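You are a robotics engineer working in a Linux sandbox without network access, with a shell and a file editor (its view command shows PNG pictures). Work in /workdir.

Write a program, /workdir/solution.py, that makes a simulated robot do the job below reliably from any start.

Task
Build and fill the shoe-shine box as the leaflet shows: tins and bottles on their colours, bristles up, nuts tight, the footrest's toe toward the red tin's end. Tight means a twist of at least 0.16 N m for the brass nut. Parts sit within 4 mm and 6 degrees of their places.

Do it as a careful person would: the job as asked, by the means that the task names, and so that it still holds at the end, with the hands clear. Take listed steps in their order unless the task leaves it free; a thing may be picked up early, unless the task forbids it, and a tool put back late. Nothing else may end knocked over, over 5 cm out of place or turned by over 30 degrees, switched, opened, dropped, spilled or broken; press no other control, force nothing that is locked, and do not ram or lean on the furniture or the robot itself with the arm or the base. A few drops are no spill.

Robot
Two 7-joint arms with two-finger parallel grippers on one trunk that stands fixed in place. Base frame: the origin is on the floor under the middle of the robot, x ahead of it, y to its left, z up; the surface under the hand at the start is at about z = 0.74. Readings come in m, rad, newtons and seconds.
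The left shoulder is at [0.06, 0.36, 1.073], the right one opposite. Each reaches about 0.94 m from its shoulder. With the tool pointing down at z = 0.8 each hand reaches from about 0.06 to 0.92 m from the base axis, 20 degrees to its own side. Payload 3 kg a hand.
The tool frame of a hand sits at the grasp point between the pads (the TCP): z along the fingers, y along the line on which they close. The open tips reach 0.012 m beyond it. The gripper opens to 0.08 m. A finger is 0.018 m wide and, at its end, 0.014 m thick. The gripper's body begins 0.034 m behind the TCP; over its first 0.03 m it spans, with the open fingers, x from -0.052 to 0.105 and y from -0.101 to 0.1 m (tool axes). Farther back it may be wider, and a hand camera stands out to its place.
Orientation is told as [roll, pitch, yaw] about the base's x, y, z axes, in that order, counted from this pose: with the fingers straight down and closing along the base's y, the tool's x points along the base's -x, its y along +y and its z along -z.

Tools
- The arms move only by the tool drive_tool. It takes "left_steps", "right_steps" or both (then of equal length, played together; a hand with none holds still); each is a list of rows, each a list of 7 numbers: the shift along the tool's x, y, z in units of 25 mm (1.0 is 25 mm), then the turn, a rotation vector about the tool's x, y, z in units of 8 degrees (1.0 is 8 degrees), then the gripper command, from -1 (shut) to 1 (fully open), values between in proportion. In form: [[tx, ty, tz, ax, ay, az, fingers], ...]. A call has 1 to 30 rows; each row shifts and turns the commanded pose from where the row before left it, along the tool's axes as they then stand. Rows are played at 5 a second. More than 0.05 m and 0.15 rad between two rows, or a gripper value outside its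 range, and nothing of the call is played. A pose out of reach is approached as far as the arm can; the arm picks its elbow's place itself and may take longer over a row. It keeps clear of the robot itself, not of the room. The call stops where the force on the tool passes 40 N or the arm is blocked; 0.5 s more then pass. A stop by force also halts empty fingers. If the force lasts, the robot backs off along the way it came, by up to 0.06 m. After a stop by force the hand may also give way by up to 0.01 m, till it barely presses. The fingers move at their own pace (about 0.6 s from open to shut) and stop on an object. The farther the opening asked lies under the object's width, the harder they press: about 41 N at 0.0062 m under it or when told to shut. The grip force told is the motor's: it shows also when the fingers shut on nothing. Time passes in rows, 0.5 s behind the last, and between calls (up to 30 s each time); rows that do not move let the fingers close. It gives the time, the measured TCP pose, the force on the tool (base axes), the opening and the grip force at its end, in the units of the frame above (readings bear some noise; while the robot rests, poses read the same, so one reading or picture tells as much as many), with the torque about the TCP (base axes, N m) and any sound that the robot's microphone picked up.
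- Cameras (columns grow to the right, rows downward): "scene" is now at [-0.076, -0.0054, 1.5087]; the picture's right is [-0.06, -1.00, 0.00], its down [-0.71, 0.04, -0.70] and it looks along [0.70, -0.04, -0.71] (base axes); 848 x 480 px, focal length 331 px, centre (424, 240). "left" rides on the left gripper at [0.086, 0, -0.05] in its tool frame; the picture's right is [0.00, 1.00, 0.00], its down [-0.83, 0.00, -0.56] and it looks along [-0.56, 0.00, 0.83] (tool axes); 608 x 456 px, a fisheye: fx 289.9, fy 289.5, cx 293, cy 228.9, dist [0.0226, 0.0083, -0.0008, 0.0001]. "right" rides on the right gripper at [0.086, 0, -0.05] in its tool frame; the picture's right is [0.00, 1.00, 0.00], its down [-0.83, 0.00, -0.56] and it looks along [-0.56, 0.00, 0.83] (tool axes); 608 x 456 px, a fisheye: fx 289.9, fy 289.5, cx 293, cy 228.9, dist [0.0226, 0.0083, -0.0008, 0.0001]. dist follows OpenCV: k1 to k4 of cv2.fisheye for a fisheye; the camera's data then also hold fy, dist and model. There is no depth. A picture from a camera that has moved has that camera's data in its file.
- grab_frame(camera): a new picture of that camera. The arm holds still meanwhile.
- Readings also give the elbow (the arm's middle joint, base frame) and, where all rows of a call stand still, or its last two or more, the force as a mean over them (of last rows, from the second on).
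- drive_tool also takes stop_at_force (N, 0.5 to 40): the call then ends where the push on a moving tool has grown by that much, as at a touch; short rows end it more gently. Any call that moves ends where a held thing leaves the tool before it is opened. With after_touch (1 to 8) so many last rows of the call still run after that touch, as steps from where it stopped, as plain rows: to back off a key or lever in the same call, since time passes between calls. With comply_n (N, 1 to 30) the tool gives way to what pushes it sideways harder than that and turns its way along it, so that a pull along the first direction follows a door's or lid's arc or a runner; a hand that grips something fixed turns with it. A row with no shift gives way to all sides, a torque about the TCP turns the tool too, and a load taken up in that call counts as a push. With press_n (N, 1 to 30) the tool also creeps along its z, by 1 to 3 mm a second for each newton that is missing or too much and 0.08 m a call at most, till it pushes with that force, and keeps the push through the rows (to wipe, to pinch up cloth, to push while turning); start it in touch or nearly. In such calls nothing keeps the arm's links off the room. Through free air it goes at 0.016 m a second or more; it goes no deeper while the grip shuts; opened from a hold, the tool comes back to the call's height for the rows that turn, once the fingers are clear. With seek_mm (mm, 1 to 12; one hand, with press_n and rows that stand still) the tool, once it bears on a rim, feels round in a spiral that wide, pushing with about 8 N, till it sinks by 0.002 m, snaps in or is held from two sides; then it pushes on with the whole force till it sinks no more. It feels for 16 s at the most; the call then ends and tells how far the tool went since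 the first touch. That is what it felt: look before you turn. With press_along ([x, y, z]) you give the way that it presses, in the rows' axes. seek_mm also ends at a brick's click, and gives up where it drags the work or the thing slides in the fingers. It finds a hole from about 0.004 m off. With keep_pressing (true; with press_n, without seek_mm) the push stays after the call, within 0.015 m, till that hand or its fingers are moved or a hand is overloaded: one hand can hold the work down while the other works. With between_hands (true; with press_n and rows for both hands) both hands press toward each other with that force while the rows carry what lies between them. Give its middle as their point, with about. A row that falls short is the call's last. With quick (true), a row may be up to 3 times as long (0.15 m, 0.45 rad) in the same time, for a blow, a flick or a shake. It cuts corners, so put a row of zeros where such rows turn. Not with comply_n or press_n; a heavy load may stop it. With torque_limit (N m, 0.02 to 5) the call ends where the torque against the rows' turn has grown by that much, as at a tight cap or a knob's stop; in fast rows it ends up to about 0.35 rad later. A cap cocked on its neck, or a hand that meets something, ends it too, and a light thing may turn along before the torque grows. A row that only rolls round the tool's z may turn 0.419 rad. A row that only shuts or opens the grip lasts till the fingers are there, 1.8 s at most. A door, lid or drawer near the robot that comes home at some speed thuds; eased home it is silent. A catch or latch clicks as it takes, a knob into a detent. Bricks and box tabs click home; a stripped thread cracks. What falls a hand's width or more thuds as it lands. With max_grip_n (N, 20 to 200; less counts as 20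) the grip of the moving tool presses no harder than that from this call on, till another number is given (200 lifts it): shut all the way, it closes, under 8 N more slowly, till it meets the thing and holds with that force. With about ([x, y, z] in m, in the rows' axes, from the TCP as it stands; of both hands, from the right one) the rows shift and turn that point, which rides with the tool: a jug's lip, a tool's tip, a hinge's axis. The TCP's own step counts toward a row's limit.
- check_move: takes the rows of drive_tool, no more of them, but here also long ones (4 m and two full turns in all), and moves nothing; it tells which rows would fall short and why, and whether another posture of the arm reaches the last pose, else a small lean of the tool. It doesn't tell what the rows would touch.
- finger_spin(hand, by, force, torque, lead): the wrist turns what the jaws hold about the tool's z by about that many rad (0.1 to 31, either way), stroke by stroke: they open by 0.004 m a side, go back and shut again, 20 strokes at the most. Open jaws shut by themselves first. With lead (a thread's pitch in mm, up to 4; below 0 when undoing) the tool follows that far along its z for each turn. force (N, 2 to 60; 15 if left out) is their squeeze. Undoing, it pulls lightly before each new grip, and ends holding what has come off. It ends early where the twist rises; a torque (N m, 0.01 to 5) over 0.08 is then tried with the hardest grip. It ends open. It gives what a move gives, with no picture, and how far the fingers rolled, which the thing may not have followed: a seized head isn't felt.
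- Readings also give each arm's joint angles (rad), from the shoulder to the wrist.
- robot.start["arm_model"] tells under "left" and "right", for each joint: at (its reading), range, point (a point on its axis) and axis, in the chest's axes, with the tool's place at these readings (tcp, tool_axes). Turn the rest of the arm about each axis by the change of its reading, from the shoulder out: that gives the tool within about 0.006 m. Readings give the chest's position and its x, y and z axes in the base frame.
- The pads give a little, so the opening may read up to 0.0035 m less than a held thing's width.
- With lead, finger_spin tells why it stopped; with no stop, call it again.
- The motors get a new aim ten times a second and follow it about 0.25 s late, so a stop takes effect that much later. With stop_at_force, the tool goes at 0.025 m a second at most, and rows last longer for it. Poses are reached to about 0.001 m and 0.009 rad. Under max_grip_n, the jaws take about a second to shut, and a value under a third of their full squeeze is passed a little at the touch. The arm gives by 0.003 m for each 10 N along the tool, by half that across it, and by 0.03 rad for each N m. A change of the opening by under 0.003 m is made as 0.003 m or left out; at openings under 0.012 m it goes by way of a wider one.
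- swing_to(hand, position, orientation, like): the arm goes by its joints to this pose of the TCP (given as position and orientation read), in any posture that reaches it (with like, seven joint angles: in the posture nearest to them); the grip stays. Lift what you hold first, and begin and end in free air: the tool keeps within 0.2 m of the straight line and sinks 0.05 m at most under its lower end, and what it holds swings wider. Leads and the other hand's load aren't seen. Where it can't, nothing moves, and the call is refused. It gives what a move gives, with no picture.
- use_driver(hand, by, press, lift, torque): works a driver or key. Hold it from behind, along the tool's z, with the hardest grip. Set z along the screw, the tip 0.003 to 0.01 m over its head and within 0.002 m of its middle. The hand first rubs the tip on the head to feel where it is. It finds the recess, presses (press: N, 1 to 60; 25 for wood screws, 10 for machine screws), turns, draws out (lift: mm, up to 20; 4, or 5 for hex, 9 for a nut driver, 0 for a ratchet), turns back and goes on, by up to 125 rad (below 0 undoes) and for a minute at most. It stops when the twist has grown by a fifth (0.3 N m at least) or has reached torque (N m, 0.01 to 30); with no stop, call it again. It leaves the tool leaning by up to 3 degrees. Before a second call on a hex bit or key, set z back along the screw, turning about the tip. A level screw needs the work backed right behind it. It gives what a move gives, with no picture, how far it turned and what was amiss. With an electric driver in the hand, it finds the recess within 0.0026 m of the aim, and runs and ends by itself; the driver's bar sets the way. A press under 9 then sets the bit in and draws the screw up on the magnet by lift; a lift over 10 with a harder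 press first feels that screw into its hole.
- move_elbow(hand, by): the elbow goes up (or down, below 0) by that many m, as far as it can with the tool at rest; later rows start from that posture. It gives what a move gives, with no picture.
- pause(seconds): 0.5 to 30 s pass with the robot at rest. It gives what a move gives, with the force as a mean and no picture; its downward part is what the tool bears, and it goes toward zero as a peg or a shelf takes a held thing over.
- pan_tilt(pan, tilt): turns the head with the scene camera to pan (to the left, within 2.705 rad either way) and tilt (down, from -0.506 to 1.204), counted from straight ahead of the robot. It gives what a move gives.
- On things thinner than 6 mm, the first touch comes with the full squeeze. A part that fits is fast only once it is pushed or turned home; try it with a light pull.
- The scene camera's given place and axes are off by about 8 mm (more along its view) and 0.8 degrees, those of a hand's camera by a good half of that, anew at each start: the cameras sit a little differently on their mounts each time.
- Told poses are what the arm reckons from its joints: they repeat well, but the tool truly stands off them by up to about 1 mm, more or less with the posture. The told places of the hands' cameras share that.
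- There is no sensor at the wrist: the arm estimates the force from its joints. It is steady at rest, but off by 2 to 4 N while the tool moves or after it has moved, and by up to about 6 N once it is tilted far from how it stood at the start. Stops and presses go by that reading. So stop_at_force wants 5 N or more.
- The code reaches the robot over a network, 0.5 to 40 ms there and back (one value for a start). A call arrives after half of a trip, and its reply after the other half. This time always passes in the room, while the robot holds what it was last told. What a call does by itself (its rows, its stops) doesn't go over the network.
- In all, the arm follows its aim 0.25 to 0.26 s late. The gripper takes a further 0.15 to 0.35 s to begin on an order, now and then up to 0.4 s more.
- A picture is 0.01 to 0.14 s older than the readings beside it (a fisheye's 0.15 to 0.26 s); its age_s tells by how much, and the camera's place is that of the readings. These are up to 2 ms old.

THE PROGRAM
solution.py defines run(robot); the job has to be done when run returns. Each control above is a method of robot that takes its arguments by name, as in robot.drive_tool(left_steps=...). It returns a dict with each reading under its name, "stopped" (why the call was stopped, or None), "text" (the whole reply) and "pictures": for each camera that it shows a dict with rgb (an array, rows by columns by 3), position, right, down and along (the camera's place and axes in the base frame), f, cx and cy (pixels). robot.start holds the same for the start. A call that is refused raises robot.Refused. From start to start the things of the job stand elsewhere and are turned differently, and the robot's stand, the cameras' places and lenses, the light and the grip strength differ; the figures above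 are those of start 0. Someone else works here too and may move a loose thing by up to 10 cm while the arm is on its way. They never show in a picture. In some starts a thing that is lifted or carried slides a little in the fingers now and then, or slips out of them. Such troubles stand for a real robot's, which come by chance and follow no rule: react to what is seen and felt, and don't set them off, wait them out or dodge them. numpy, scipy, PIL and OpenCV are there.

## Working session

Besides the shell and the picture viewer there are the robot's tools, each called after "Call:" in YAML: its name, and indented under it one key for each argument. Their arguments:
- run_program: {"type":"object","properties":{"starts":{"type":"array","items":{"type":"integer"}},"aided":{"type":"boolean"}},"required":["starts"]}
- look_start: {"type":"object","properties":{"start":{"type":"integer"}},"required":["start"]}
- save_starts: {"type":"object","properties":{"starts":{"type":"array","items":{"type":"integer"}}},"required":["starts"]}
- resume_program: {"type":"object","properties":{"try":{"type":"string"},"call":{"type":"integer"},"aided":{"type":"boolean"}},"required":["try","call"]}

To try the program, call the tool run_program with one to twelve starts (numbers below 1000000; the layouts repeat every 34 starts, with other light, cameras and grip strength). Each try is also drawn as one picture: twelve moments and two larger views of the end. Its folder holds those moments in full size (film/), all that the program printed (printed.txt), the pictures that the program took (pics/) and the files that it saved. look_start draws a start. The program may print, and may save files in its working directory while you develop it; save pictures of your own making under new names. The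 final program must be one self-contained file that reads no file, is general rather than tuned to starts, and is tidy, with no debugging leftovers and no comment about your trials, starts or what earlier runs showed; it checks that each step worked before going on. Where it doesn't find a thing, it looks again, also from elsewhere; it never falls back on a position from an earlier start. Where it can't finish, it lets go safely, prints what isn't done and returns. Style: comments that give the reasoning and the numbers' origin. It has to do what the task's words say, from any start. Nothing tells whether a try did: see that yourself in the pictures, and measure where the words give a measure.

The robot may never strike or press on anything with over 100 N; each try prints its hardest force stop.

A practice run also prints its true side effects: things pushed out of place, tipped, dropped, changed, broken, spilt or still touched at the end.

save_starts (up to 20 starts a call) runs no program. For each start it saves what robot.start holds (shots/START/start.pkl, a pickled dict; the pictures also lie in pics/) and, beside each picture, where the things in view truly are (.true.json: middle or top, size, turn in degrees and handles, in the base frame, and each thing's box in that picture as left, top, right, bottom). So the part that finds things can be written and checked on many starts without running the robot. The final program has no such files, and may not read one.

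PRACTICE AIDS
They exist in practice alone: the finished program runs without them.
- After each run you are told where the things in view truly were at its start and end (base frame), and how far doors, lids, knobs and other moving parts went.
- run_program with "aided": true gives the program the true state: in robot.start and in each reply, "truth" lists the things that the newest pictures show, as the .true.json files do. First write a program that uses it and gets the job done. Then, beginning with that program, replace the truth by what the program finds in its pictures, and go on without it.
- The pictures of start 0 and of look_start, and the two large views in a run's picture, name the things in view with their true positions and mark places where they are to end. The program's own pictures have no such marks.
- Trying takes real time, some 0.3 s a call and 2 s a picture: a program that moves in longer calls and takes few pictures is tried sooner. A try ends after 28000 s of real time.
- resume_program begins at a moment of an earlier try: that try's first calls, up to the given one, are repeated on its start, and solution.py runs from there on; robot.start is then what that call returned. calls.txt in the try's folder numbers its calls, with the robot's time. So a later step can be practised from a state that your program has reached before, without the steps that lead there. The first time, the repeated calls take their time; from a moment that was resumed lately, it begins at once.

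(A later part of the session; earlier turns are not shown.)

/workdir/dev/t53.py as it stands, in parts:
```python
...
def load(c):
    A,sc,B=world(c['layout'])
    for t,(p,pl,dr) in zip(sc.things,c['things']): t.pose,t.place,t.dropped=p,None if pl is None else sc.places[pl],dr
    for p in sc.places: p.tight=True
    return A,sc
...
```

Call:
run_program:
  starts: [34018,34019,34021,34023,34024,34026,34028,34029,34031,34032,34022,34027]
  aided: false

```text
start 34018: the program ran to its end; ended at 1622 s after 683 calls; force stops 0; side effects: none; picture: runs/032_start34018/film.png
truly, at the start (base frame, m): side board middle [0.64, 0.21, 0.773], turned -90.0 degrees; end board middle [0.76, 0.165, 0.821], turned -90.0 degrees; side board middle [0.69, 0.21, 0.773], turned -90.0 degrees; end board middle [0.845, 0.265, 0.821], turned -90.0 degrees; pale divider middle [0.59, 0.21, 0.768], turned -90.0 degrees; small black polish tin middle [0.572, -0.281, 0.763], turned 57.0 degrees; small brown polish tin middle [0.683, -0.401, 0.763], turned -110.0 degrees; small red polish tin middle [0.67, -0.513, 0.763], turned -48.0 degrees; white lotion bottle middle [0.924, -0.305, 0.776], turned -88.0 degrees; blue lotion bottle middle [0.84, -0.355, 0.791], turned -90.0 degrees; round dauber middle [0.664, -0.261, 0.781], turned 81.0 degrees; buffing brush middle [0.849, -0.517, 0.768], turned -142.0 degrees; bridge board middle [0.595, -0.09, 0.769], turned -90.0 degrees; cast footrest middle [0.755, -0.431, 0.778], turned -90.0 degrees; brass nut middle [0.59, -0.435, 0.763], turned -90.0 degrees; brass nut middle [0.59, -0.49, 0.763], turned -90.0 degrees
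truly, at the end (base frame, m): side board middle [0.832, -0.091, 0.788], turned -90.0 degrees; end board middle [0.755, -0.218, 0.836], turned 0.0 degrees; side board middle [0.679, -0.092, 0.788], turned -90.0 degrees; end board middle [0.755, 0.038, 0.836], turned 0.0 degrees; pale divider middle [0.756, -0.091, 0.783], turned -90.0 degrees; small black polish tin middle [0.719, -0.018, 0.778], turned 68.0 degrees; small brown polish tin middle [0.72, -0.089, 0.778], turned -60.0 degrees; small red polish tin middle [0.719, -0.163, 0.778], turned -7.0 degrees; white lotion bottle middle [0.796, -0.001, 0.806], turned -121.0 degrees; blue lotion bottle middle [0.796, -0.047, 0.806], turned -93.0 degrees; round dauber middle [0.797, -0.09, 0.796], turned 56.0 degrees; buffing brush middle [0.793, -0.156, 0.783], turned -90.0 degrees; bridge board middle [0.755, -0.09, 0.884], turned -90.0 degrees; cast footrest middle [0.755, -0.092, 0.902], turned -90.0 degrees; brass nut middle [0.755, 0.038, 0.899], turned -80.0 degrees; brass nut middle [0.755, -0.218, 0.899], turned -150.0 degrees
The box is built and filled.

start 34019: the program ran to its end; ended at 1777 s after 743 calls; force stops 0; side effects: none; picture: runs/032_start34019/film.png
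truly, at the start (base frame, m): side board middle [0.59, 0.31, 0.773], turned -90.0 degrees; end board middle [0.71, 0.265, 0.821], turned -90.0 degrees; side board middle [0.64, 0.31, 0.773], turned -90.0 degrees; end board middle [0.795, 0.365, 0.821], turned -90.0 degrees; pale divider middle [0.54, 0.31, 0.768], turned -90.0 degrees; small black polish tin middle [0.615, -0.205, 0.763], turned -90.0 degrees; small brown polish tin middle [0.612, -0.404, 0.763], turned -152.0 degrees; small red polish tin middle [0.541, -0.245, 0.763], turned -161.0 degrees; white lotion bottle middle [0.752, -0.175, 0.791], turned 164.0 degrees; blue lotion bottle middle [0.79, -0.255, 0.791], turned -90.0 degrees; round dauber middle [0.677, -0.181, 0.781], turned 56.0 degrees; buffing brush middle [0.79, -0.365, 0.768], turned -90.0 degrees; bridge board middle [0.545, 0.01, 0.769], turned -90.0 degrees; cast footrest middle [0.705, -0.332, 0.778], turned -90.0 degrees; brass nut middle [0.54, -0.335, 0.763], turned -90.0 degrees; brass nut middle [0.641, -0.331, 0.76], turned 66.0 degrees
truly, at the end (base frame, m): side board middle [0.78, 0.01, 0.788], turned -90.0 degrees; end board middle [0.704, -0.118, 0.836], turned 0.0 degrees; side board middle [0.629, 0.011, 0.788], turned -90.0 degrees; end board middle [0.706, 0.138, 0.836], turned 0.0 degrees; pale divider middle [0.705, 0.01, 0.783], turned -90.0 degrees; small black polish tin middle [0.668, 0.083, 0.778], turned -78.0 degrees; small brown polish tin middle [0.668, 0.011, 0.778], turned -110.0 degrees; small red polish tin middle [0.668, -0.061, 0.778], turned -144.0 degrees; white lotion bottle middle [0.747, 0.098, 0.806], turned 139.0 degrees; blue lotion bottle middle [0.745, 0.052, 0.806], turned -140.0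 degrees; round dauber middle [0.745, 0.009, 0.796], turned 48.0 degrees; buffing brush middle [0.742, -0.056, 0.783], turned -90.0 degrees; bridge board middle [0.705, 0.009, 0.884], turned -90.0 degrees; cast footrest middle [0.705, 0.008, 0.902], turned -91.0 degrees; brass nut middle [0.706, 0.138, 0.899], turned -131.0 degrees; brass nut middle [0.704, -0.118, 0.899], turned 124.0 degrees
Trying again: the divider did not come up with the hand.
Trying again: the side board did not come up with the hand.
Trying again: the nut did not come up with the hand.
The box is built and filled.

start 34021: the program ran to its end; ended at 1584 s after 660 calls; force stops 0; side effects: none; picture: runs/032_start34021/film.png
truly, at the start (base frame, m): side board middle [0.54, 0.31, 0.773], turned -90.0 degrees; end board middle [0.66, 0.265, 0.821], turned -90.0 degrees; side board middle [0.59, 0.31, 0.773], turned -90.0 degrees; end board middle [0.745, 0.365, 0.821], turned -90.0 degrees; pale divider middle [0.49, 0.31, 0.768], turned -90.0 degrees; small black polish tin middle [0.784, -0.213, 0.763], turned -11.0 degrees; small brown polish tin middle [0.565, -0.293, 0.763], turned -90.0 degrees; small red polish tin middle [0.579, -0.417, 0.763], turned 148.0 degrees; white lotion bottle middle [0.834, -0.342, 0.754], turned 90.0 degrees; blue lotion bottle middle [0.504, -0.22, 0.791], turned 119.0 degrees; round dauber middle [0.465, -0.266, 0.781], turned 178.0 degrees; buffing brush middle [0.742, -0.42, 0.768], turned 117.0 degrees; bridge board middle [0.495, 0.01, 0.769], turned -90.0 degrees; cast footrest middle [0.655, -0.332, 0.778], turned -90.0 degrees; brass nut middle [0.703, -0.215, 0.76], turned -30.0 degrees; brass nut middle [0.49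, -0.39, 0.763], turned -90.0 degrees
truly, at the end (base frame, m): side board middle [0.731, 0.009, 0.788], turned -90.0 degrees; end board middle [0.655, -0.118, 0.836], turned 180.0 degrees; side board middle [0.579, 0.009, 0.788], turned -90.0 degrees; end board middle [0.654, 0.138, 0.836], turned 0.0 degrees; pale divider middle [0.656, 0.01, 0.783], turned -90.0 degrees; small black polish tin middle [0.619, 0.084, 0.778], turned 83.0 degrees; small brown polish tin middle [0.618, 0.01, 0.778], turned -25.0 degrees; small red polish tin middle [0.618, -0.062, 0.778], turned -180.0 degrees; white lotion bottle middle [0.696, 0.098, 0.806], turned -30.0 degrees; blue lotion bottle middle [0.697, 0.051, 0.806], turned 156.0 degrees; round dauber middle [0.696, 0.009, 0.796], turned -168.0 degrees; buffing brush middle [0.693, -0.056, 0.783], turned 90.0 degrees; bridge board middle [0.655, 0.011, 0.884], turned -90.0 degrees; cast footrest middle [0.655, 0.009, 0.902], turned -90.0 degrees; brass nut middle [0.655, -0.118, 0.899], turned -88.0 degrees; brass nut middle [0.654, 0.138, 0.899], turned -100.0 degrees
The box is built and filled.

start 34023: the program ran to its end; ended at 1693 s after 720 calls; force stops 0; side effects: none; picture: runs/032_start34023/film.png
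truly, at the start (base frame, m): side board middle [0.59, 0.26, 0.773], turned -90.0 degrees; end board middle [0.71, 0.215, 0.821], turned -90.0 degrees; side board middle [0.64, 0.26, 0.773], turned -90.0 degrees; end board middle [0.795, 0.315, 0.821], turned -90.0 degrees; pale divider middle [0.54, 0.26, 0.768], turned -90.0 degrees; small black polish tin middle [0.547, -0.225, 0.763], turned -83.0 degrees; small brown polish tin middle [0.615, -0.343, 0.763], turned -90.0 degrees; small red polish tin middle [0.627, -0.421, 0.763], turned 43.0 degrees; white lotion bottle middle [0.761, -0.217, 0.791], turned -111.0 degrees; blue lotion bottle middle [0.784, -0.345, 0.791], turned -178.0 degrees; round dauber middle [0.687, -0.529, 0.75], turned 178.0 degrees; buffing brush middle [0.79, -0.415, 0.768], turned -90.0 degrees; bridge board middle [0.545, -0.04, 0.769], turned -90.0 degrees; cast footrest middle [0.705, -0.382, 0.778], turned -90.0 degrees; brass nut middle [0.538, -0.285, 0.76], turned -28.0 degrees; brass nut middle [0.55, -0.374, 0.761], turned 19.0 degrees
truly, at the end (base frame, m): side board middle [0.782, -0.041, 0.788], turned -90.0 degrees; end board middle [0.705, 0.088, 0.836], turned 0.0 degrees; side board middle [0.63, -0.041, 0.788], turned -90.0 degrees; end board middle [0.707, -0.168, 0.836], turned 180.0 degrees; pale divider middle [0.706, -0.04, 0.783], turned -90.0 degrees; small black polish tin middle [0.669, 0.032, 0.778], turned -60.0 degrees; small brown polish tin middle [0.67, -0.04, 0.778], turned -62.0 degrees; small red polish tin middle [0.67, -0.113, 0.778], turned 53.0 degrees; white lotion bottle middle [0.748, 0.047, 0.806], turned -108.0 degrees; blue lotion bottle middle [0.747, 0.001, 0.806], turned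 155.0 degrees; round dauber middle [0.747, -0.041, 0.796], turned 34.0 degrees; buffing brush middle [0.744, -0.107, 0.783], turned -90.0 degrees; bridge board middle [0.706, -0.041, 0.884], turned -90.0 degrees; cast footrest middle [0.707, -0.043, 0.902], turned -89.0 degrees; brass nut middle [0.705, 0.088, 0.899], turned -12.0 degrees; brass nut middle [0.707, -0.168, 0.899], turned 54.0 degrees
Trying again: the left arm was stopped: stopped in row 5 (left hand): the held thing left the tool; the commanded pose is now the measured one.
Trying again: the bridge did not come up with the hand.
The box is built and filled.

start 34024: the program ran to its end; ended at 1593 s after 645 calls; force stops 0; side effects: none; picture: runs/032_start34024/film.png
truly, at the start (base frame, m): side board middle [0.54, 0.21, 0.773], turned -90.0 degrees; end board middle [0.66, 0.165, 0.821], turned -90.0 degrees; side board middle [0.59, 0.21, 0.773], turned -90.0 degrees; end board middle [0.745, 0.265, 0.821], turned -90.0 degrees; pale divider middle [0.49, 0.21, 0.768], turned -90.0 degrees; small black polish tin middle [0.44, -0.333, 0.76], turned -93.0 degrees; small brown polish tin middle [0.565, -0.393, 0.763], turned -90.0 degrees; small red polish tin middle [0.554, -0.527, 0.763], turned 175.0 degrees; white lotion bottle middle [0.564, -0.275, 0.791], turned 16.0 degrees; blue lotion bottle middle [0.729, -0.39, 0.791], turned 101.0 degrees; round dauber middle [0.66, -0.295, 0.781], turned -90.0 degrees; buffing brush middle [0.746, -0.509, 0.768], turned -43.0 degrees; bridge board middle [0.495, -0.09, 0.769], turned -90.0 degrees; cast footrest middle [0.655, -0.431, 0.778], turned -90.0 degrees; brass nut middle [0.504, -0.347, 0.76], turned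 -173.0 degrees; brass nut middle [0.515, -0.46, 0.76], turned -36.0 degrees
truly, at the end (base frame, m): side board middle [0.728, -0.09, 0.788], turned -90.0 degrees; end board middle [0.651, -0.218, 0.836], turned 180.0 degrees; side board middle [0.576, -0.089, 0.788], turned -90.0 degrees; end board middle [0.652, 0.037, 0.836], turned 0.0 degrees; pale divider middle [0.652, -0.09, 0.783], turned -90.0 degrees; small black polish tin middle [0.616, -0.017, 0.778], turned 28.0 degrees; small brown polish tin middle [0.615, -0.09, 0.778], turned -68.0 degrees; small red polish tin middle [0.615, -0.162, 0.778], turned -121.0 degrees; white lotion bottle middle [0.695, -0.002, 0.806], turned 22.0 degrees; blue lotion bottle middle [0.694, -0.048, 0.806], turned 143.0 degrees; round dauber middle [0.694, -0.091, 0.796], turned -39.0 degrees; buffing brush middle [0.689, -0.158, 0.783], turned 90.0 degrees; bridge board middle [0.652, -0.09, 0.884], turned -90.0 degrees; cast footrest middle [0.652, -0.092, 0.902], turned -90.0 degrees; brass nut middle [0.652, 0.037, 0.899], turned -136.0 degrees; brass nut middle [0.651, -0.218, 0.899], turned -35.0 degrees
The box is built and filled.

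start 34026: the program ran to its end; ended at 1591 s after 683 calls; force stops 0; side effects: none; picture: runs/032_start34026/film.png
truly, at the start (base frame, m): side board middle [0.64, 0.26, 0.773], turned -90.0 degrees; end board middle [0.76, 0.215, 0.821], turned -90.0 degrees; side board middle [0.69, 0.26, 0.773], turned -90.0 degrees; end board middle [0.845, 0.315, 0.821], turned -90.0 degrees; pale divider middle [0.59, 0.26, 0.768], turned -90.0 degrees; small black polish tin middle [0.665, -0.255, 0.763], turned -90.0 degrees; small brown polish tin middle [0.632, -0.338, 0.763], turned -53.0 degrees; small red polish tin middle [0.836, -0.388, 0.763], turned 152.0 degrees; white lotion bottle middle [0.887, -0.264, 0.791], turned 36.0 degrees; blue lotion bottle middle [0.84, -0.305, 0.791], turned -90.0 degrees; round dauber middle [0.777, -0.238, 0.781], turned 81.0 degrees; buffing brush middle [0.838, -0.454, 0.768], turned -177.0 degrees; bridge board middle [0.595, -0.04, 0.769], turned -90.0 degrees; cast footrest middle [0.755, -0.381, 0.778], turned -90.0 degrees; brass nut middle [0.588, -0.428, 0.762], turned 43.0 degrees; brass nut middle [0.587, -0.27, 0.76], turned -152.0 degrees
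truly, at the end (base frame, m): side board middle [0.827, -0.043, 0.788], turned -90.0 degrees; end board middle [0.75, -0.169, 0.836], turned 180.0 degrees; side board middle [0.675, -0.041, 0.788], turned -90.0 degrees; end board middle [0.751, 0.086, 0.836], turned 0.0 degrees; pale divider middle [0.751, -0.042, 0.783], turned -90.0 degrees; small black polish tin middle [0.716, 0.032, 0.778], turned -63.0 degrees; small brown polish tin middle [0.715, -0.04, 0.778], turned -26.0 degrees; small red polish tin middle [0.714, -0.114, 0.778], turned 91.0 degrees; white lotion bottle middle [0.792, 0.047, 0.806], turned 72.0 degrees; blue lotion bottle middle [0.792, 0.001, 0.806], turned -114.0 degrees; round dauber middle [0.791, -0.043, 0.796], turned 117.0 degrees; buffing brush middle [0.786, -0.107, 0.783], turned -90.0 degrees; bridge board middle [0.751, -0.041, 0.884], turned -90.0 degrees; cast footrest middle [0.751, -0.043, 0.902], turned -90.0 degrees; brass nut middle [0.751, 0.086, 0.899], turned -67.0 degrees; brass nut middle [0.75, -0.169, 0.899], turned -165.0 degrees
The box is built and filled.

start 34028: the program ran to its end; ended at 2119 s after 867 calls; force stops 0; side effects: none; picture: runs/032_start34028/film.png
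truly, at the start (base frame, m): side board middle [0.64, 0.21, 0.773], turned -90.0 degrees; end board middle [0.76, 0.165, 0.821], turned -90.0 degrees; side board middle [0.69, 0.21, 0.773], turned -90.0 degrees; end board middle [0.845, 0.265, 0.821], turned -90.0 degrees; pale divider middle [0.59, 0.21, 0.768], turned -90.0 degrees; small black polish tin middle [0.541, -0.426, 0.76], turned 174.0 degrees; small brown polish tin middle [0.665, -0.393, 0.763], turned -90.0 degrees; small red polish tin middle [0.663, -0.515, 0.763], turned 86.0 degrees; white lotion bottle middle [0.885, -0.483, 0.791], turned -120.0 degrees; blue lotion bottle middle [0.821, -0.391, 0.791], turned 179.0 degrees; round dauber middle [0.768, -0.309, 0.781], turned 8.0 degrees; buffing brush middle [0.84, -0.465, 0.768], turned -90.0 degrees; bridge board middle [0.595, -0.09, 0.769], turned -90.0 degrees; cast footrest middle [0.755, -0.431, 0.778], turned -90.0 degrees; brass nut middle [0.586, -0.364, 0.76], turned 1.0 degrees; brass nut middle [0.703, -0.322, 0.76], turned 122.0 degrees
truly, at the end (base frame, m): side board middle [0.831, -0.091, 0.788], turned -90.0 degrees; end board middle [0.755, -0.218, 0.836], turned 0.0 degrees; side board middle [0.679, -0.091, 0.788], turned -90.0 degrees; end board middle [0.756, 0.039, 0.836], turned 0.0 degrees; pale divider middle [0.756, -0.09, 0.783], turned -90.0 degrees; small black polish tin middle [0.719, -0.016, 0.778], turned -20.0 degrees; small brown polish tin middle [0.719, -0.089, 0.778], turned -70.0 degrees; small red polish tin middle [0.719, -0.162, 0.778], turned 115.0 degrees; white lotion bottle middle [0.796, -0.001, 0.806], turned -67.0 degrees; blue lotion bottle middle [0.796, -0.048, 0.806], turned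 168.0 degrees; round dauber middle [0.797, -0.09, 0.796], turned -13.0 degrees; buffing brush middle [0.793, -0.155, 0.783], turned -90.0 degrees; bridge board middle [0.755, -0.089, 0.884], turned -90.0 degrees; cast footrest middle [0.755, -0.09, 0.902], turned -90.0 degrees; brass nut middle [0.756, 0.039, 0.899], turned -41.0 degrees; brass nut middle [0.755, -0.218, 0.899], turned 65.0 degrees
Trying again: the right arm was stopped: stopped in row 13 (right hand): the held thing left the tool; the commanded pose is now the measured one.
Trying again: the divider did not come up with the hand.
Trying again: the side board did not come up with the hand.
Trying again: the right arm was stopped: stopped in row 1 (right hand): the held thing left the tool; the commanded pose is now the measured one.
Trying again: the left arm was stopped: stopped in row 13 (left hand): the held thing left the tool; the commanded pose is now the measured one.
The box is built and filled.

start 34029: the program ran to its end; ended at 1673 s after 707 calls; force stops 0; side effects: none; picture: runs/032_start34029/film.png
truly, at the start (base frame, m): side board middle [0.54, 0.31, 0.773], turned -90.0 degrees; end board middle [0.66, 0.265, 0.821], turned -90.0 degrees; side board middle [0.59, 0.31, 0.773], turned -90.0 degrees; end board middle [0.745, 0.365, 0.821], turned -90.0 degrees; pale divider middle [0.49, 0.31, 0.768], turned -90.0 degrees; small black polish tin middle [0.565, -0.205, 0.763], turned -90.0 degrees; small brown polish tin middle [0.565, -0.293, 0.763], turned -90.0 degrees; small red polish tin middle [0.552, -0.382, 0.763], turned 82.0 degrees; white lotion bottle middle [0.74, -0.195, 0.791], turned -90.0 degrees; blue lotion bottle middle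 [0.493, -0.212, 0.791], turned 56.0 degrees; round dauber middle [0.78, -0.22, 0.781], turned -70.0 degrees; buffing brush middle [0.738, -0.385, 0.768], turned -17.0 degrees; bridge board middle [0.495, 0.01, 0.769], turned -90.0 degrees; cast footrest middle [0.622, -0.385, 0.769], turned -83.0 degrees; brass nut middle [0.49, -0.335, 0.763], turned -90.0 degrees; brass nut middle [0.652, -0.259, 0.76], turned -6.0 degrees
truly, at the end (base frame, m): side board middle [0.727, 0.009, 0.788], turned -91.0 degrees; end board middle [0.65, -0.117, 0.836], turned 179.0 degrees; side board middle [0.575, 0.01, 0.788], turned -91.0 degrees; end board middle [0.653, 0.138, 0.836], turned -1.0 degrees; pale divider middle [0.651, 0.01, 0.783], turned -91.0 degrees; small black polish tin middle [0.617, 0.084, 0.778], turned -70.0 degrees; small brown polish tin middle [0.614, 0.011, 0.778], turned -31.0 degrees; small red polish tin middle [0.614, -0.061, 0.778], turned 125.0 degrees; white lotion bottle middle [0.694, 0.097, 0.806], turned -97.0 degrees; blue lotion bottle middle [0.692, 0.052, 0.806], turned 86.0 degrees; round dauber middle [0.693, 0.009, 0.796], turned 6.0 degrees; buffing brush middle [0.687, -0.056, 0.783], turned 89.0 degrees; bridge board middle [0.651, 0.011, 0.884], turned -91.0 degrees; cast footrest middle [0.652, 0.01, 0.902], turned -90.0 degrees; brass nut middle [0.653, 0.138, 0.899], turned -28.0 degrees; brass nut middle [0.65, -0.117, 0.899], turned 40.0 degrees
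Trying again: the right arm was stopped: stopped in row 5 (right hand): the held thing left the tool; the commanded pose is now the measured one.
The box is built and filled.

start 34031: the program ran to its end; ended at 1543 s after 649 calls; force stops 0; side effects: none; picture: runs/032_start34031/film.png
truly, at the start (base frame, m): side board middle [0.64, 0.26, 0.773], turned -90.0 degrees; end board middle [0.76, 0.215, 0.821], turned -90.0 degrees; side board middle [0.69, 0.26, 0.773], turned -90.0 degrees; end board middle [0.845, 0.315, 0.821], turned -90.0 degrees; pale divider middle [0.59, 0.26, 0.768], turned -90.0 degrees; small black polish tin middle [0.705, -0.245, 0.763], turned -91.0 degrees; small brown polish tin middle [0.665, -0.343, 0.763], turned -90.0 degrees; small red polish tin middle [0.652, -0.428, 0.763], turned -144.0 degrees; white lotion bottle middle [0.84, -0.245, 0.791], turned -90.0 degrees; blue lotion bottle middle [0.817, -0.287, 0.791], turned 5.0 degrees; round dauber middle [0.565, -0.244, 0.781], turned 158.0 degrees; buffing brush middle [0.84, -0.415, 0.768], turned -90.0 degrees; bridge board middle [0.595, -0.04, 0.769], turned -90.0 degrees; cast footrest middle [0.755, -0.381, 0.778], turned -90.0 degrees; brass nut middle [0.613, -0.348, 0.76], turned 91.0 degrees; brass nut middle [0.59, -0.44, 0.763], turned -90.0 degrees
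truly, at the end (base frame, m): side board middle [0.831, -0.039, 0.788], turned -90.0 degrees; end board middle [0.756, -0.167, 0.836], turned -180.0 degrees; side board middle [0.679, -0.039, 0.788], turned -90.0 degrees; end board middle [0.754, 0.088, 0.836], turned 0.0 degrees; pale divider middle [0.755, -0.04, 0.783], turned -90.0 degrees; small black polish tin middle [0.719, 0.034, 0.778], turned -123.0 degrees; small brown polish tin middle [0.717, -0.039, 0.778], turned -80.0 degrees; small red polish tin middle [0.719, -0.112, 0.778], turned -113.0 degrees; white lotion bottle middle [0.796, 0.049, 0.806], turned -91.0 degrees; blue lotion bottle middle [0.796, 0.002, 0.806], turned -45.0 degrees; round dauber middle [0.796, -0.041, 0.796], turned 95.0 degrees; buffing brush middle [0.792, -0.105, 0.783], turned -90.0 degrees; bridge board middle [0.755, -0.039, 0.884], turned -89.0 degrees; cast footrest middle [0.754, -0.041, 0.902], turned -89.0 degrees; brass nut middle [0.754, 0.088, 0.899], turned 102.0 degrees; brass nut middle [0.756, -0.167, 0.899], turned -94.0 degrees
The box is built and filled.

start 34032: the program ran to its end; ended at 2056 s after 882 calls; force stops 0; side effects: none; picture: runs/032_start34032/film.png
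truly, at the start (base frame, m): side board middle [0.64, 0.21, 0.773], turned -90.0 degrees; end board middle [0.76, 0.165, 0.821], turned -90.0 degrees; side board middle [0.69, 0.21, 0.773], turned -90.0 degrees; end board middle [0.845, 0.265, 0.821], turned -90.0 degrees; pale divider middle [0.59, 0.21, 0.768], turned -90.0 degrees; small black polish tin middle [0.624, -0.3, 0.763], turned 92.0 degrees; small brown polish tin middle [0.665, -0.393, 0.763], turned -90.0 degrees; small red polish tin middle [0.665, -0.481, 0.763], turned -90.0 degrees; white lotion bottle middle [0.884, -0.287, 0.791], turned 6.0 degrees; blue lotion bottle middle [0.84, -0.355, 0.791], turned -90.0 degrees; round dauber middle [0.727, -0.297, 0.781], turned 41.0 degrees; buffing brush middle [0.846, -0.409, 0.768], turned -7.0 degrees; bridge board middle [0.595, -0.09, 0.769], turned -90.0 degrees; cast footrest middle [0.755, -0.432, 0.778], turned -90.0 degrees; brass nut middle [0.589, -0.381, 0.76], turned -126.0 degrees; brass nut middle [0.601, -0.506, 0.76], turned 139.0 degrees
truly, at the end (base frame, m): side board middle [0.832, -0.091, 0.788], turned -90.0 degrees; end board middle [0.754, -0.217, 0.836], turned 0.0 degrees; side board middle [0.679, -0.091, 0.788], turned -90.0 degrees; end board middle [0.756, 0.038, 0.836], turned 0.0 degrees; pale divider middle [0.755, -0.09, 0.783], turned -90.0 degrees; small black polish tin middle [0.719, -0.016, 0.778], turned 114.0 degrees; small brown polish tin middle [0.719, -0.089, 0.778], turned -72.0 degrees; small red polish tin middle [0.719, -0.162, 0.778], turned -49.0 degrees; white lotion bottle middle [0.797, -0.001, 0.806], turned 44.0 degrees; blue lotion bottle middle [0.797, -0.048, 0.806], turned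 -109.0 degrees; round dauber middle [0.797, -0.091, 0.796], turned 1.0 degrees; buffing brush middle [0.792, -0.156, 0.783], turned 90.0 degrees; bridge board middle [0.756, -0.09, 0.884], turned -91.0 degrees; cast footrest middle [0.756, -0.092, 0.902], turned -91.0 degrees; brass nut middle [0.756, 0.038, 0.899], turned 172.0 degrees; brass nut middle [0.754, -0.217, 0.899], turned 150.0 degrees
Trying again: the right arm was stopped: stopped in row 4 (right hand): the held thing left the tool; the commanded pose is now the measured one.
Trying again: the right arm was stopped: stopped in row 14 (right hand): the held thing left the tool; the commanded pose is now the measured one.
Trying again: the left arm was stopped: stopped in row 6 (left hand): the held thing left the tool; the commanded pose is now the measured one.
Trying again: the left arm was stopped: stopped in row 3 (left hand): the held thing left the tool; the commanded pose is now the measured one.
The box is built and filled.

start 34022: the program ran to its end; ended at 1742 s after 734 calls; force stops 0; side effects: none; picture: runs/032_start34022/film.png
truly, at the start (base frame, m): side board middle [0.64, 0.31, 0.773], turned -90.0 degrees; end board middle [0.76, 0.265, 0.821], turned -90.0 degrees; side board middle [0.69, 0.31, 0.773], turned -90.0 degrees; end board middle [0.845, 0.365, 0.821], turned -90.0 degrees; pale divider middle [0.59, 0.31, 0.768], turned -90.0 degrees; small black polish tin middle [0.867, -0.315, 0.763], turned 173.0 degrees; small brown polish tin middle [0.846, -0.396, 0.763], turned 50.0 degrees; small red polish tin middle [0.588, -0.26, 0.763], turned -100.0 degrees; white lotion bottle middle [0.772, -0.482, 0.754], turned 178.0 degrees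; blue lotion bottle middle [0.821, -0.236, 0.791], turned 137.0 degrees; round dauber middle [0.709, -0.185, 0.781], turned -1.0 degrees; buffing brush middle [0.661, -0.44, 0.766], turned -153.0 degrees; bridge board middle [0.595, 0.01, 0.769], turned -90.0 degrees; cast footrest middle [0.755, -0.331, 0.778], turned -90.0 degrees; brass nut middle [0.667, -0.223, 0.76], turned 145.0 degrees; brass nut middle [0.667, -0.354, 0.76], turned 13.0 degrees
truly, at the end (base frame, m): side board middle [0.831, 0.01, 0.788], turned -90.0 degrees; end board middle [0.755, -0.117, 0.836], turned 180.0 degrees; side board middle [0.679, 0.011, 0.788], turned -90.0 degrees; end board middle [0.754, 0.138, 0.836], turned 0.0 degrees; pale divider middle [0.755, 0.01, 0.783], turned -90.0 degrees; small black polish tin middle [0.718, 0.084, 0.778], turned -178.0 degrees; small brown polish tin middle [0.719, 0.011, 0.778], turned 77.0 degrees; small red polish tin middle [0.719, -0.063, 0.778], turned -94.0 degrees; white lotion bottle middle [0.796, 0.098, 0.806], turned -56.0 degrees; blue lotion bottle middle [0.796, 0.052, 0.806], turned 101.0 degrees; round dauber middle [0.796, 0.009, 0.796], turned -32.0 degrees; buffing brush middle [0.792, -0.056, 0.783], turned -90.0 degrees; bridge board middle [0.754, 0.011, 0.884], turned -90.0 degrees; cast footrest middle [0.754, 0.01, 0.902], turned -90.0 degrees; brass nut middle [0.754, 0.138, 0.899], turned -149.0 degrees; brass nut middle [0.755, -0.117, 0.899], turned -57.0 degrees
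Trying again: the fingers met something on their way to the white bottle.
The box is built and filled.

start 34027: the program ran to its end; ended at 3159 s after 1485 calls; force stops 0; side effects: none; picture: runs/032_start34027/film.png
truly, at the start (base frame, m): side board middle [0.64, 0.21, 0.773], turned -90.0 degrees; end board middle [0.76, 0.165, 0.821], turned -90.0 degrees; side board middle [0.69, 0.21, 0.773], turned -90.0 degrees; end board middle [0.845, 0.265, 0.821], turned -90.0 degrees; pale divider middle [0.59, 0.21, 0.768], turned -90.0 degrees; small black polish tin middle [0.542, -0.345, 0.76], turned -87.0 degrees; small brown polish tin middle [0.665, -0.393, 0.763], turned -90.0 degrees; small red polish tin middle [0.674, -0.514, 0.763], turned -127.0 degrees; white lotion bottle middle [0.938, -0.362, 0.754], turned -91.0 degrees; blue lotion bottle middle [0.827, -0.391, 0.791], turned 144.0 degrees; round dauber middle [0.559, -0.447, 0.781], turned -8.0 degrees; buffing brush middle [0.84, -0.465, 0.768], turned -90.0 degrees; bridge board middle [0.595, -0.09, 0.769], turned -90.0 degrees; cast footrest middle [0.755, -0.431, 0.778], turned -90.0 degrees; brass nut middle [0.613, -0.331, 0.76], turned -64.0 degrees; brass nut middle [0.8, -0.311, 0.76], turned -165.0 degrees
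truly, at the end (base frame, m): side board middle [0.831, -0.092, 0.788], turned -89.0 degrees; end board middle [0.76, 0.165, 0.821], turned -90.0 degrees; side board middle [0.68, -0.095, 0.788], turned -89.0 degrees; end board middle [0.845, 0.265, 0.821], turned -90.0 degrees; pale divider middle [0.755, -0.093, 0.783], turned -89.0 degrees; small black polish tin middle [0.718, -0.02, 0.778], turned 99.0 degrees; small brown polish tin middle [0.719, -0.093, 0.778], turned -74.0 degrees; small red polish tin middle [0.72, -0.165, 0.778], turned -86.0 degrees; white lotion bottle middle [0.807, -0.007, 0.787], turned -164.0 degrees; blue lotion bottle middle [0.772, -0.072, 0.782], turned -176.0 degrees; round dauber middle [0.798, -0.093, 0.796], turned -48.0 degrees; buffing brush middle [0.793, -0.159, 0.783], turned -90.0 degrees; bridge board middle [0.595, -0.09, 0.769], turned -90.0 degrees; cast footrest middle [0.755, -0.431, 0.778], turned -90.0 degrees; brass nut middle [0.613, -0.331, 0.76], turned -64.0 degrees; brass nut middle [0.8, -0.311, 0.76], turned -165.0 degrees
Trying again: the right arm was stopped: it fell short of its aim.
Trying again: the fingers shut to 0.0 mm on the side board.
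Trying again: the hand does not get to where the side board goes.
Trying again: the side board does not go down.
Trying again: the side board does not go down.
Trying again: the side board does not go down.
Not done: blue bottle, end board, end board, bridge, nut, nut, footrest.
```

View /workdir/runs/032_start34027/film.png

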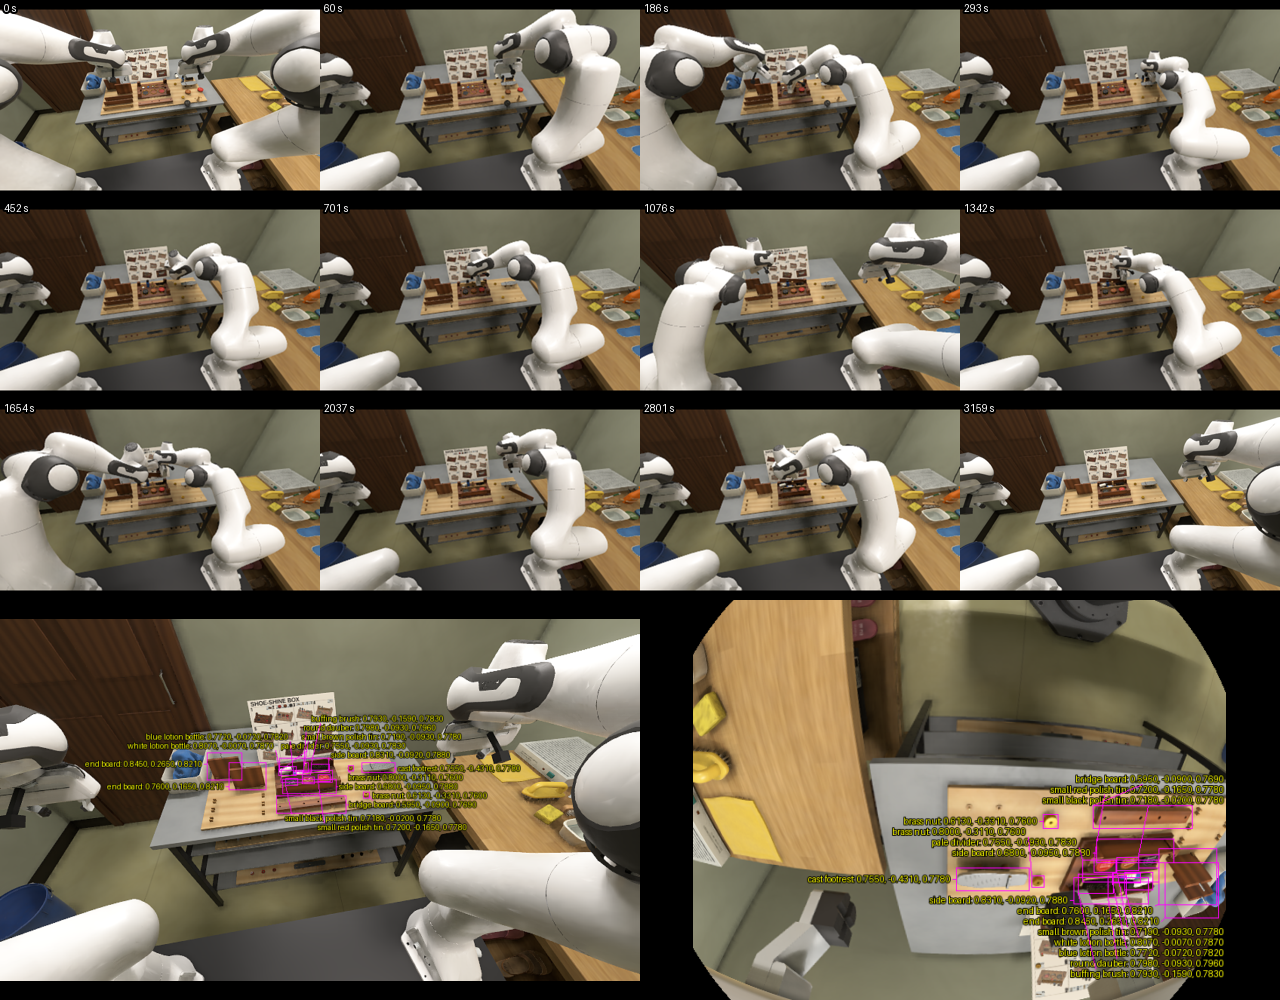

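```bash
cd /workdir/runs/032_start34027; ls | head; ls pics | wc -l; ls pics | sed -n '1,6p'; cat printed.txt; grep -n 'swing_to\|move_elbow' calls.txt | head -30; cat /workdir/dev/lg.sh
```

```text
calls.txt
film
film.png
pics
printed.txt
solution.py
680
000_left.json
000_left.png
000_right.json
000_right.png
000_scene.json
000_scene.png
Trying again: the right arm was stopped: it fell short of its aim.
Trying again: the fingers shut to 0.0 mm on the side board.
Trying again: the hand does not get to where the side board goes.
Trying again: the side board does not go down.
Trying again: the side board does not go down.
Trying again: the side board does not go down.
Not done: blue bottle, end board, end board, bridge, nut, nut, footrest.
494:494 975.9 s move_elbow
513:513 1052.0 s move_elbow
553:553 1160.1 s move_elbow
594:594 1268.1 s move_elbow
618:618 1331.8 s move_elbow
800:800 1682.5 s move_elbow
899:899 1830.4 s swing_to
1368:1368 2673.3 s move_elbow
1375:1375 2692.5 s move_elbow
#!/bin/bash
# lg.sh run from to
awk -v a=${2:-0} -v b=${3:-99999} '$2>=a && $2<=b' /workdir/runs/$1/log.txt | sed -e "s/(\(right\|left\) hand): the force on the tool changed.*got\"//; s/, \"\(left\|right\) joints allow[^]]*\]//; s/{'stop_at_force': \([0-9]*\)} {'stopped': \"stopped in/F\1/; s/{'hand.*'force': 20}//; s/{'press_n[^}]*}/SEEK/; s/the twist at the wrist rose to the torque asked for/TWIST/; s/; the commanded pose is now the measured one//g; s/, 'stopped in row[^}]*}/}/; s/  */ /g; s/\[ /[/g" | cut -c1-${W:-170}
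```

Call:
run_program:
  starts: [34061]
  aided: false

```text
start 34061: the program ran to its end; ended at 1870 s after 775 calls; force stops 0; side effects: none; picture: runs/033_start34061/film.png
truly, at the start (base frame, m): side board middle [0.64, 0.21, 0.773], turned -90.0 degrees; end board middle [0.76, 0.165, 0.821], turned -90.0 degrees; side board middle [0.69, 0.21, 0.773], turned -90.0 degrees; end board middle [0.845, 0.265, 0.821], turned -90.0 degrees; pale divider middle [0.59, 0.21, 0.768], turned -90.0 degrees; small black polish tin middle [0.542, -0.346, 0.76], turned -87.0 degrees; small brown polish tin middle [0.665, -0.393, 0.763], turned -90.0 degrees; small red polish tin middle [0.674, -0.514, 0.763], turned -127.0 degrees; white lotion bottle middle [0.938, -0.362, 0.754], turned -91.0 degrees; blue lotion bottle middle [0.827, -0.391, 0.791], turned 144.0 degrees; round dauber middle [0.559, -0.447, 0.781], turned -8.0 degrees; buffing brush middle [0.84, -0.465, 0.768], turned -90.0 degrees; bridge board middle [0.595, -0.09, 0.769], turned -90.0 degrees; cast footrest middle [0.755, -0.432, 0.778], turned -90.0 degrees; brass nut middle [0.613, -0.331, 0.76], turned -64.0 degrees; brass nut middle [0.8, -0.311, 0.76], turned -165.0 degrees
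truly, at the end (base frame, m): side board middle [0.83, -0.091, 0.788], turned -90.0 degrees; end board middle [0.754, -0.218, 0.836], turned 180.0 degrees; side board middle [0.679, -0.089, 0.788], turned -90.0 degrees; end board middle [0.755, 0.038, 0.836], turned -1.0 degrees; pale divider middle [0.755, -0.09, 0.783], turned -90.0 degrees; small black polish tin middle [0.718, -0.016, 0.778], turned -99.0 degrees; small brown polish tin middle [0.718, -0.09, 0.778], turned -89.0 degrees; small red polish tin middle [0.717, -0.163, 0.778], turned -76.0 degrees; white lotion bottle middle [0.795, -0.002, 0.806], turned -13.0 degrees; blue lotion bottle middle [0.796, -0.049, 0.806], turned 168.0 degrees; round dauber middle [0.796, -0.091, 0.796], turned -59.0 degrees; buffing brush middle [0.791, -0.157, 0.783], turned -90.0 degrees; bridge board middle [0.754, -0.089, 0.884], turned -90.0 degrees; cast footrest middle [0.755, -0.091, 0.902], turned -90.0 degrees; brass nut middle [0.755, 0.038, 0.899], turned -45.0 degrees; brass nut middle [0.754, -0.218, 0.899], turned -133.0 degrees
Trying again: the left arm was stopped: stopped in row 3 (left hand): the held thing left the tool; the commanded pose is now the measured one.
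The box is built and filled.
```

Call:
save_starts:
  starts: [34027,34061,34018,34019,34024,34026,34029,129]

```text
shots/34027: start.pkl, pics/000_scene.true.json, pics/000_right.true.json, pics/000_left.true.json
shots/34061: start.pkl, pics/000_scene.true.json, pics/000_right.true.json, pics/000_left.true.json
shots/34018: start.pkl, pics/000_scene.true.json, pics/000_right.true.json, pics/000_left.true.json
shots/34019: start.pkl, pics/000_scene.true.json, pics/000_right.true.json, pics/000_left.true.json
shots/34024: start.pkl, pics/000_scene.true.json, pics/000_right.true.json, pics/000_left.true.json
shots/34026: start.pkl, pics/000_scene.true.json, pics/000_right.true.json, pics/000_left.true.json
shots/34029: start.pkl, pics/000_scene.true.json, pics/000_right.true.json, pics/000_left.true.json
shots/129: start.pkl, pics/000_scene.true.json, pics/000_right.true.json, pics/000_left.true.json
```

```bash
cd /workdir; python3 - <<'EOF'
import pickle,glob,numpy as np
np.set_printoptions(suppress=True,precision=0,linewidth=200)
for d in sorted(glob.glob('shots/*/start.pkl'),key=lambda s:int(s.split('/')[1])):
    s=pickle.load(open(d,'rb'))
    print(d.split('/')[1],'L',np.degrees(s['left_joint angles']),'R',np.degrees(s['right_joint angles']),np.array(s['right_position'])*1000)
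s=pickle.load(open('shots/0/start.pkl','rb'))
np.set_printoptions(precision=3)
for side in('right',):
    m=s['arm_model'][side]
    print(m if not isinstance(m,dict) else {k:v for k,v in m.items()})
EOF
```

```text
0 L [ 17.  -1.   5. 115.   0.  66.  22.] R [  2.  -6.   3. 128.   0.  58.   5.] [ 567. -313. 1054.]
1 L [  7.   9.   5. 107.  -1.  64.  13.] R [  5.  -6.   5. 128.   1.  57.   9.] [ 560. -276. 1052.]
2 L [  7.   4.   4. 122.  -0.  54.  11.] R [  9. -23.   7. 140.   3.  62.  14.] [ 464. -237. 1084.]
3 L [  7.  -7.   5. 126.   1.  60.  12.] R [ 10. -17.   9. 136.   3.  61.  17.] [ 487. -208. 1075.]
4 L [26. 17.  4. 95. -1. 68. 30.] R [ -0. -16.   5. 147.   2.  49.   3.] [ 483. -328. 1002.]
5 L [ 19.  -4.   5. 127.   1.  57.  24.] R [ -1. -17.   2. 146.   1.  51.   1.] [ 485. -352. 1015.]
6 L [ 32.  -1.   5. 125.   0.  55.  37.] R [ -1.  -9.   1. 137.   0.  52.   0.] [ 532. -360. 1020.]
7 L [ 21.  -8.   5. 132.   1.  55.  26.] R [  2. -14.   4. 132.   1.  62.   5.] [ 527. -309. 1087.]
8 L [ 15.   3.   6. 123.  -0.  54.  21.] R [  7. -26.   6. 147.   3.  59.  11.] [ 444. -267. 1059.]
9 L [ 22.  -4.   7. 119.   1.  65.  29.] R [  1. -20.   5. 150.   2.  50.   4.] [ 465. -324. 1008.]
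10 L [ 29.  -5.   5. 130.   1.  55.  34.] R [ -5. -10.   0. 133.   0.  57.  -4.] [ 540. -397. 1053.]
11 L [ 10.  15.   5. 106.  -2.  58.  16.] R [ 10.  -6.   6. 127.   1.  59.  16.] [ 547. -217. 1060.]
12 L [ 20.  12.   6. 110.  -1.  58.  26.] R [ -3.  -4.   1. 130.   0.  54.  -2.] [ 568. -380. 1029.]
13 L [ 14.  -8.   6. 128.   1.  59.  19.] R [  5.  -1.   5. 125.   0.  56.   9.] [ 581. -273. 1037.]
14 L [ 19.   8.   5. 114.  -1.  58.  24.] R [  1. -31.   0. 146.   0.  65.   1.] [ 440. -352. 1091.]
15 L [ 26.  -3.   5. 127.   0.  56.  30.] R [  1.  -8.  -0. 129.   0.  59.   1.] [ 556. -355. 1062.]
16 L [ 20.   5.   5. 109.  -0.  66.  25.] R [-14. -20.   2. 148.   1.  52. -13.] [ 462. -446. 1020.]
17 L [ 21.  -1.   6. 131.   0.  50.  27.] R [  5. -15.   4. 132.   1.  63.   8.] [ 520. -288. 1094.]
18 L [ 21.   7.   6. 120.  -1.  53.  26.] R [ -5.  -4.   1. 133.   0.  50.  -5.] [ 557. -398. 1004.]
19 L [  8.  -1.   5. 124.   0.  57.  13.] R [ 11. -11.   5. 128.   1.  63.  16.] [ 528. -221. 1094.]
20 L [ 16.  -2.   4. 132.   0.  50.  20.] R [  3.  -6.   3. 138.   1.  49.   6.] [ 536. -308.  999.]
21 L [ 16. -15.   7. 136.   2.  59.  21.] R [  1. -12.   5. 136.   1.  56.   5.] [ 524. -315. 1049.]
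22 L [ 12.   9.   5. 105.  -1.  66.  17.] R [ 10.   3.   5. 125.  -0.  51.  15.] [ 584. -226. 1001.]
23 L [ 17.  -7.   6. 127.   1.  60.  23.] R [  7.  -2.   4. 128.   0.  54.  11.] [ 568. -261. 1026.]
24 L [17. 23.  5. 98. -2. 60. 22.] R [  1. -19.   5. 147.   2.  53.   4.] [ 473. -321. 1022.]
25 L [  6.  -6.   4. 127.   0.  58.  10.] R [ 11.  -7.   5. 136.   1.  51.  15.] [ 524. -229. 1010.]
26 L [ 13.   2.   7. 115.  -0.  63.  21.] R [  2. -10.   4. 130.   1.  60.   5.] [ 548. -311. 1069.]
27 L [ 17.  -1.   7. 124.   0.  57.  24.] R [  5.  -8.   5. 133.   1.  56.   9.] [ 541. -280. 1044.]
28 L [ 18.   4.   5. 114.  -0.  62.  23.] R [ -0.  -8.  -0. 123.   0.  64.  -0.] [ 568. -364. 1099.]
29 L [ 14.  -9.   5. 134.   1.  55.  19.] R [  7.  -7.   5. 132.   1.  55.  12.] [ 540. -253. 1040.]
30 L [ 16. -17.   6. 133.   2.  64.  21.] R [ -1. -14.   5. 138.   1.  56.   3.] [ 512. -328. 1046.]
31 L [ 21.  -3.   6. 127.   0.  56.  26.] R [ -2.  -8.   1. 128.   0.  60.  -1.] [ 559. -369. 1067.]
32 L [ 18.   8.   4. 115.  -1.  58.  22.] R [ -1. -22.   1. 146.   0.  56.  -0.] [ 470. -362. 1043.]
33 L [ 31.  -2.   4. 129.   0.  53.  35.] R [ -3. -17.   1. 139.   0.  58.  -3.] [ 505. -380. 1060.]
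129 L [ 21.   7.   6. 114.  -1.  59.  27.] R [  6. -18.   7. 138.   3.  60.  11.] [ 490. -262. 1072.]
34018 L [ 22.   1.   6. 129.  -0.  50.  27.] R [  0. -22.   5. 141.   2.  61.   3.] [ 479. -321. 1078.]
34019 L [ 18.  -2.   5. 128.   0.  54.  23.] R [  5.   5.   0. 121.   0.  54.   6.] [ 615. -306. 1012.]
34024 L [ 15.  17.   5. 107.  -2.  56.  21.] R [ -8. -10.   0. 129.   0.  60.  -8.] [ 546. -428. 1073.]
34026 L [ 16.  -8.   6. 140.   1.  48.  21.] R [  3.  -8.   3. 128.   1.  60.   6.] [ 557. -305. 1069.]
34027 L [ 17.   4.   6. 118.  -1.  58.  23.] R [  1. -15.   4. 138.   1.  57.   4.] [ 510. -322. 1052.]
34029 L [ 11.   7.   5. 107.  -1.  65.  16.] R [ 11.  -9.   6. 126.   1.  62.  16.] [ 539. -214. 1085.]
34061 L [ 22.   2.   5. 111.  -0.  67.  27.] R [  6. -21.   6. 142.   3.  59.  11.] [ 470. -264. 1064.]
{'at': [0.03578, -0.09599, 0.05533, 2.22652, 0.00628, 1.01124, 0.08744], 'range': [[-2.86234, 2.86234], [-1.72788, 1.72788], [-2.86234, 2.86234], [0.10472, 3.03687], [-2.86234, 2.86234], [-0.57596, 3.12414], [-3.64774, 2.07694]], 'point': [[0.06, -0.36, 0.0], [0.06, -0.36, 0.0], [0.0298, -0.3611, 0.3145], [0.1115, -0.3536, 0.3224], [0.4793, -0.3208, 0.1884], [0.4793, -0.3208, 0.1884], [0.5669, -0.3131, 0.0814]], 'axis': [[0.0, 0.0, 1.0], [-0.0357, 0.9994, 0.0], [-0.0957, -0.0034, 0.9954], [-0.0907, 0.9959, -0.0053], [0.8441, 0.074, -0.5311], [-0.0873, 0.9962, 0.0001], [-0.0003, 0.0001, -1.0]], 'slides': [False, False, False, False, False, False, False], 'tcp': [0.5669, -0.3131, -0.0186], 'tool_axes': [[-1.0, 0.0001, 0.0003], [0.0001, 1.0, 0.0001], [-0.0003, 0.0001, -1.0]]}
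```

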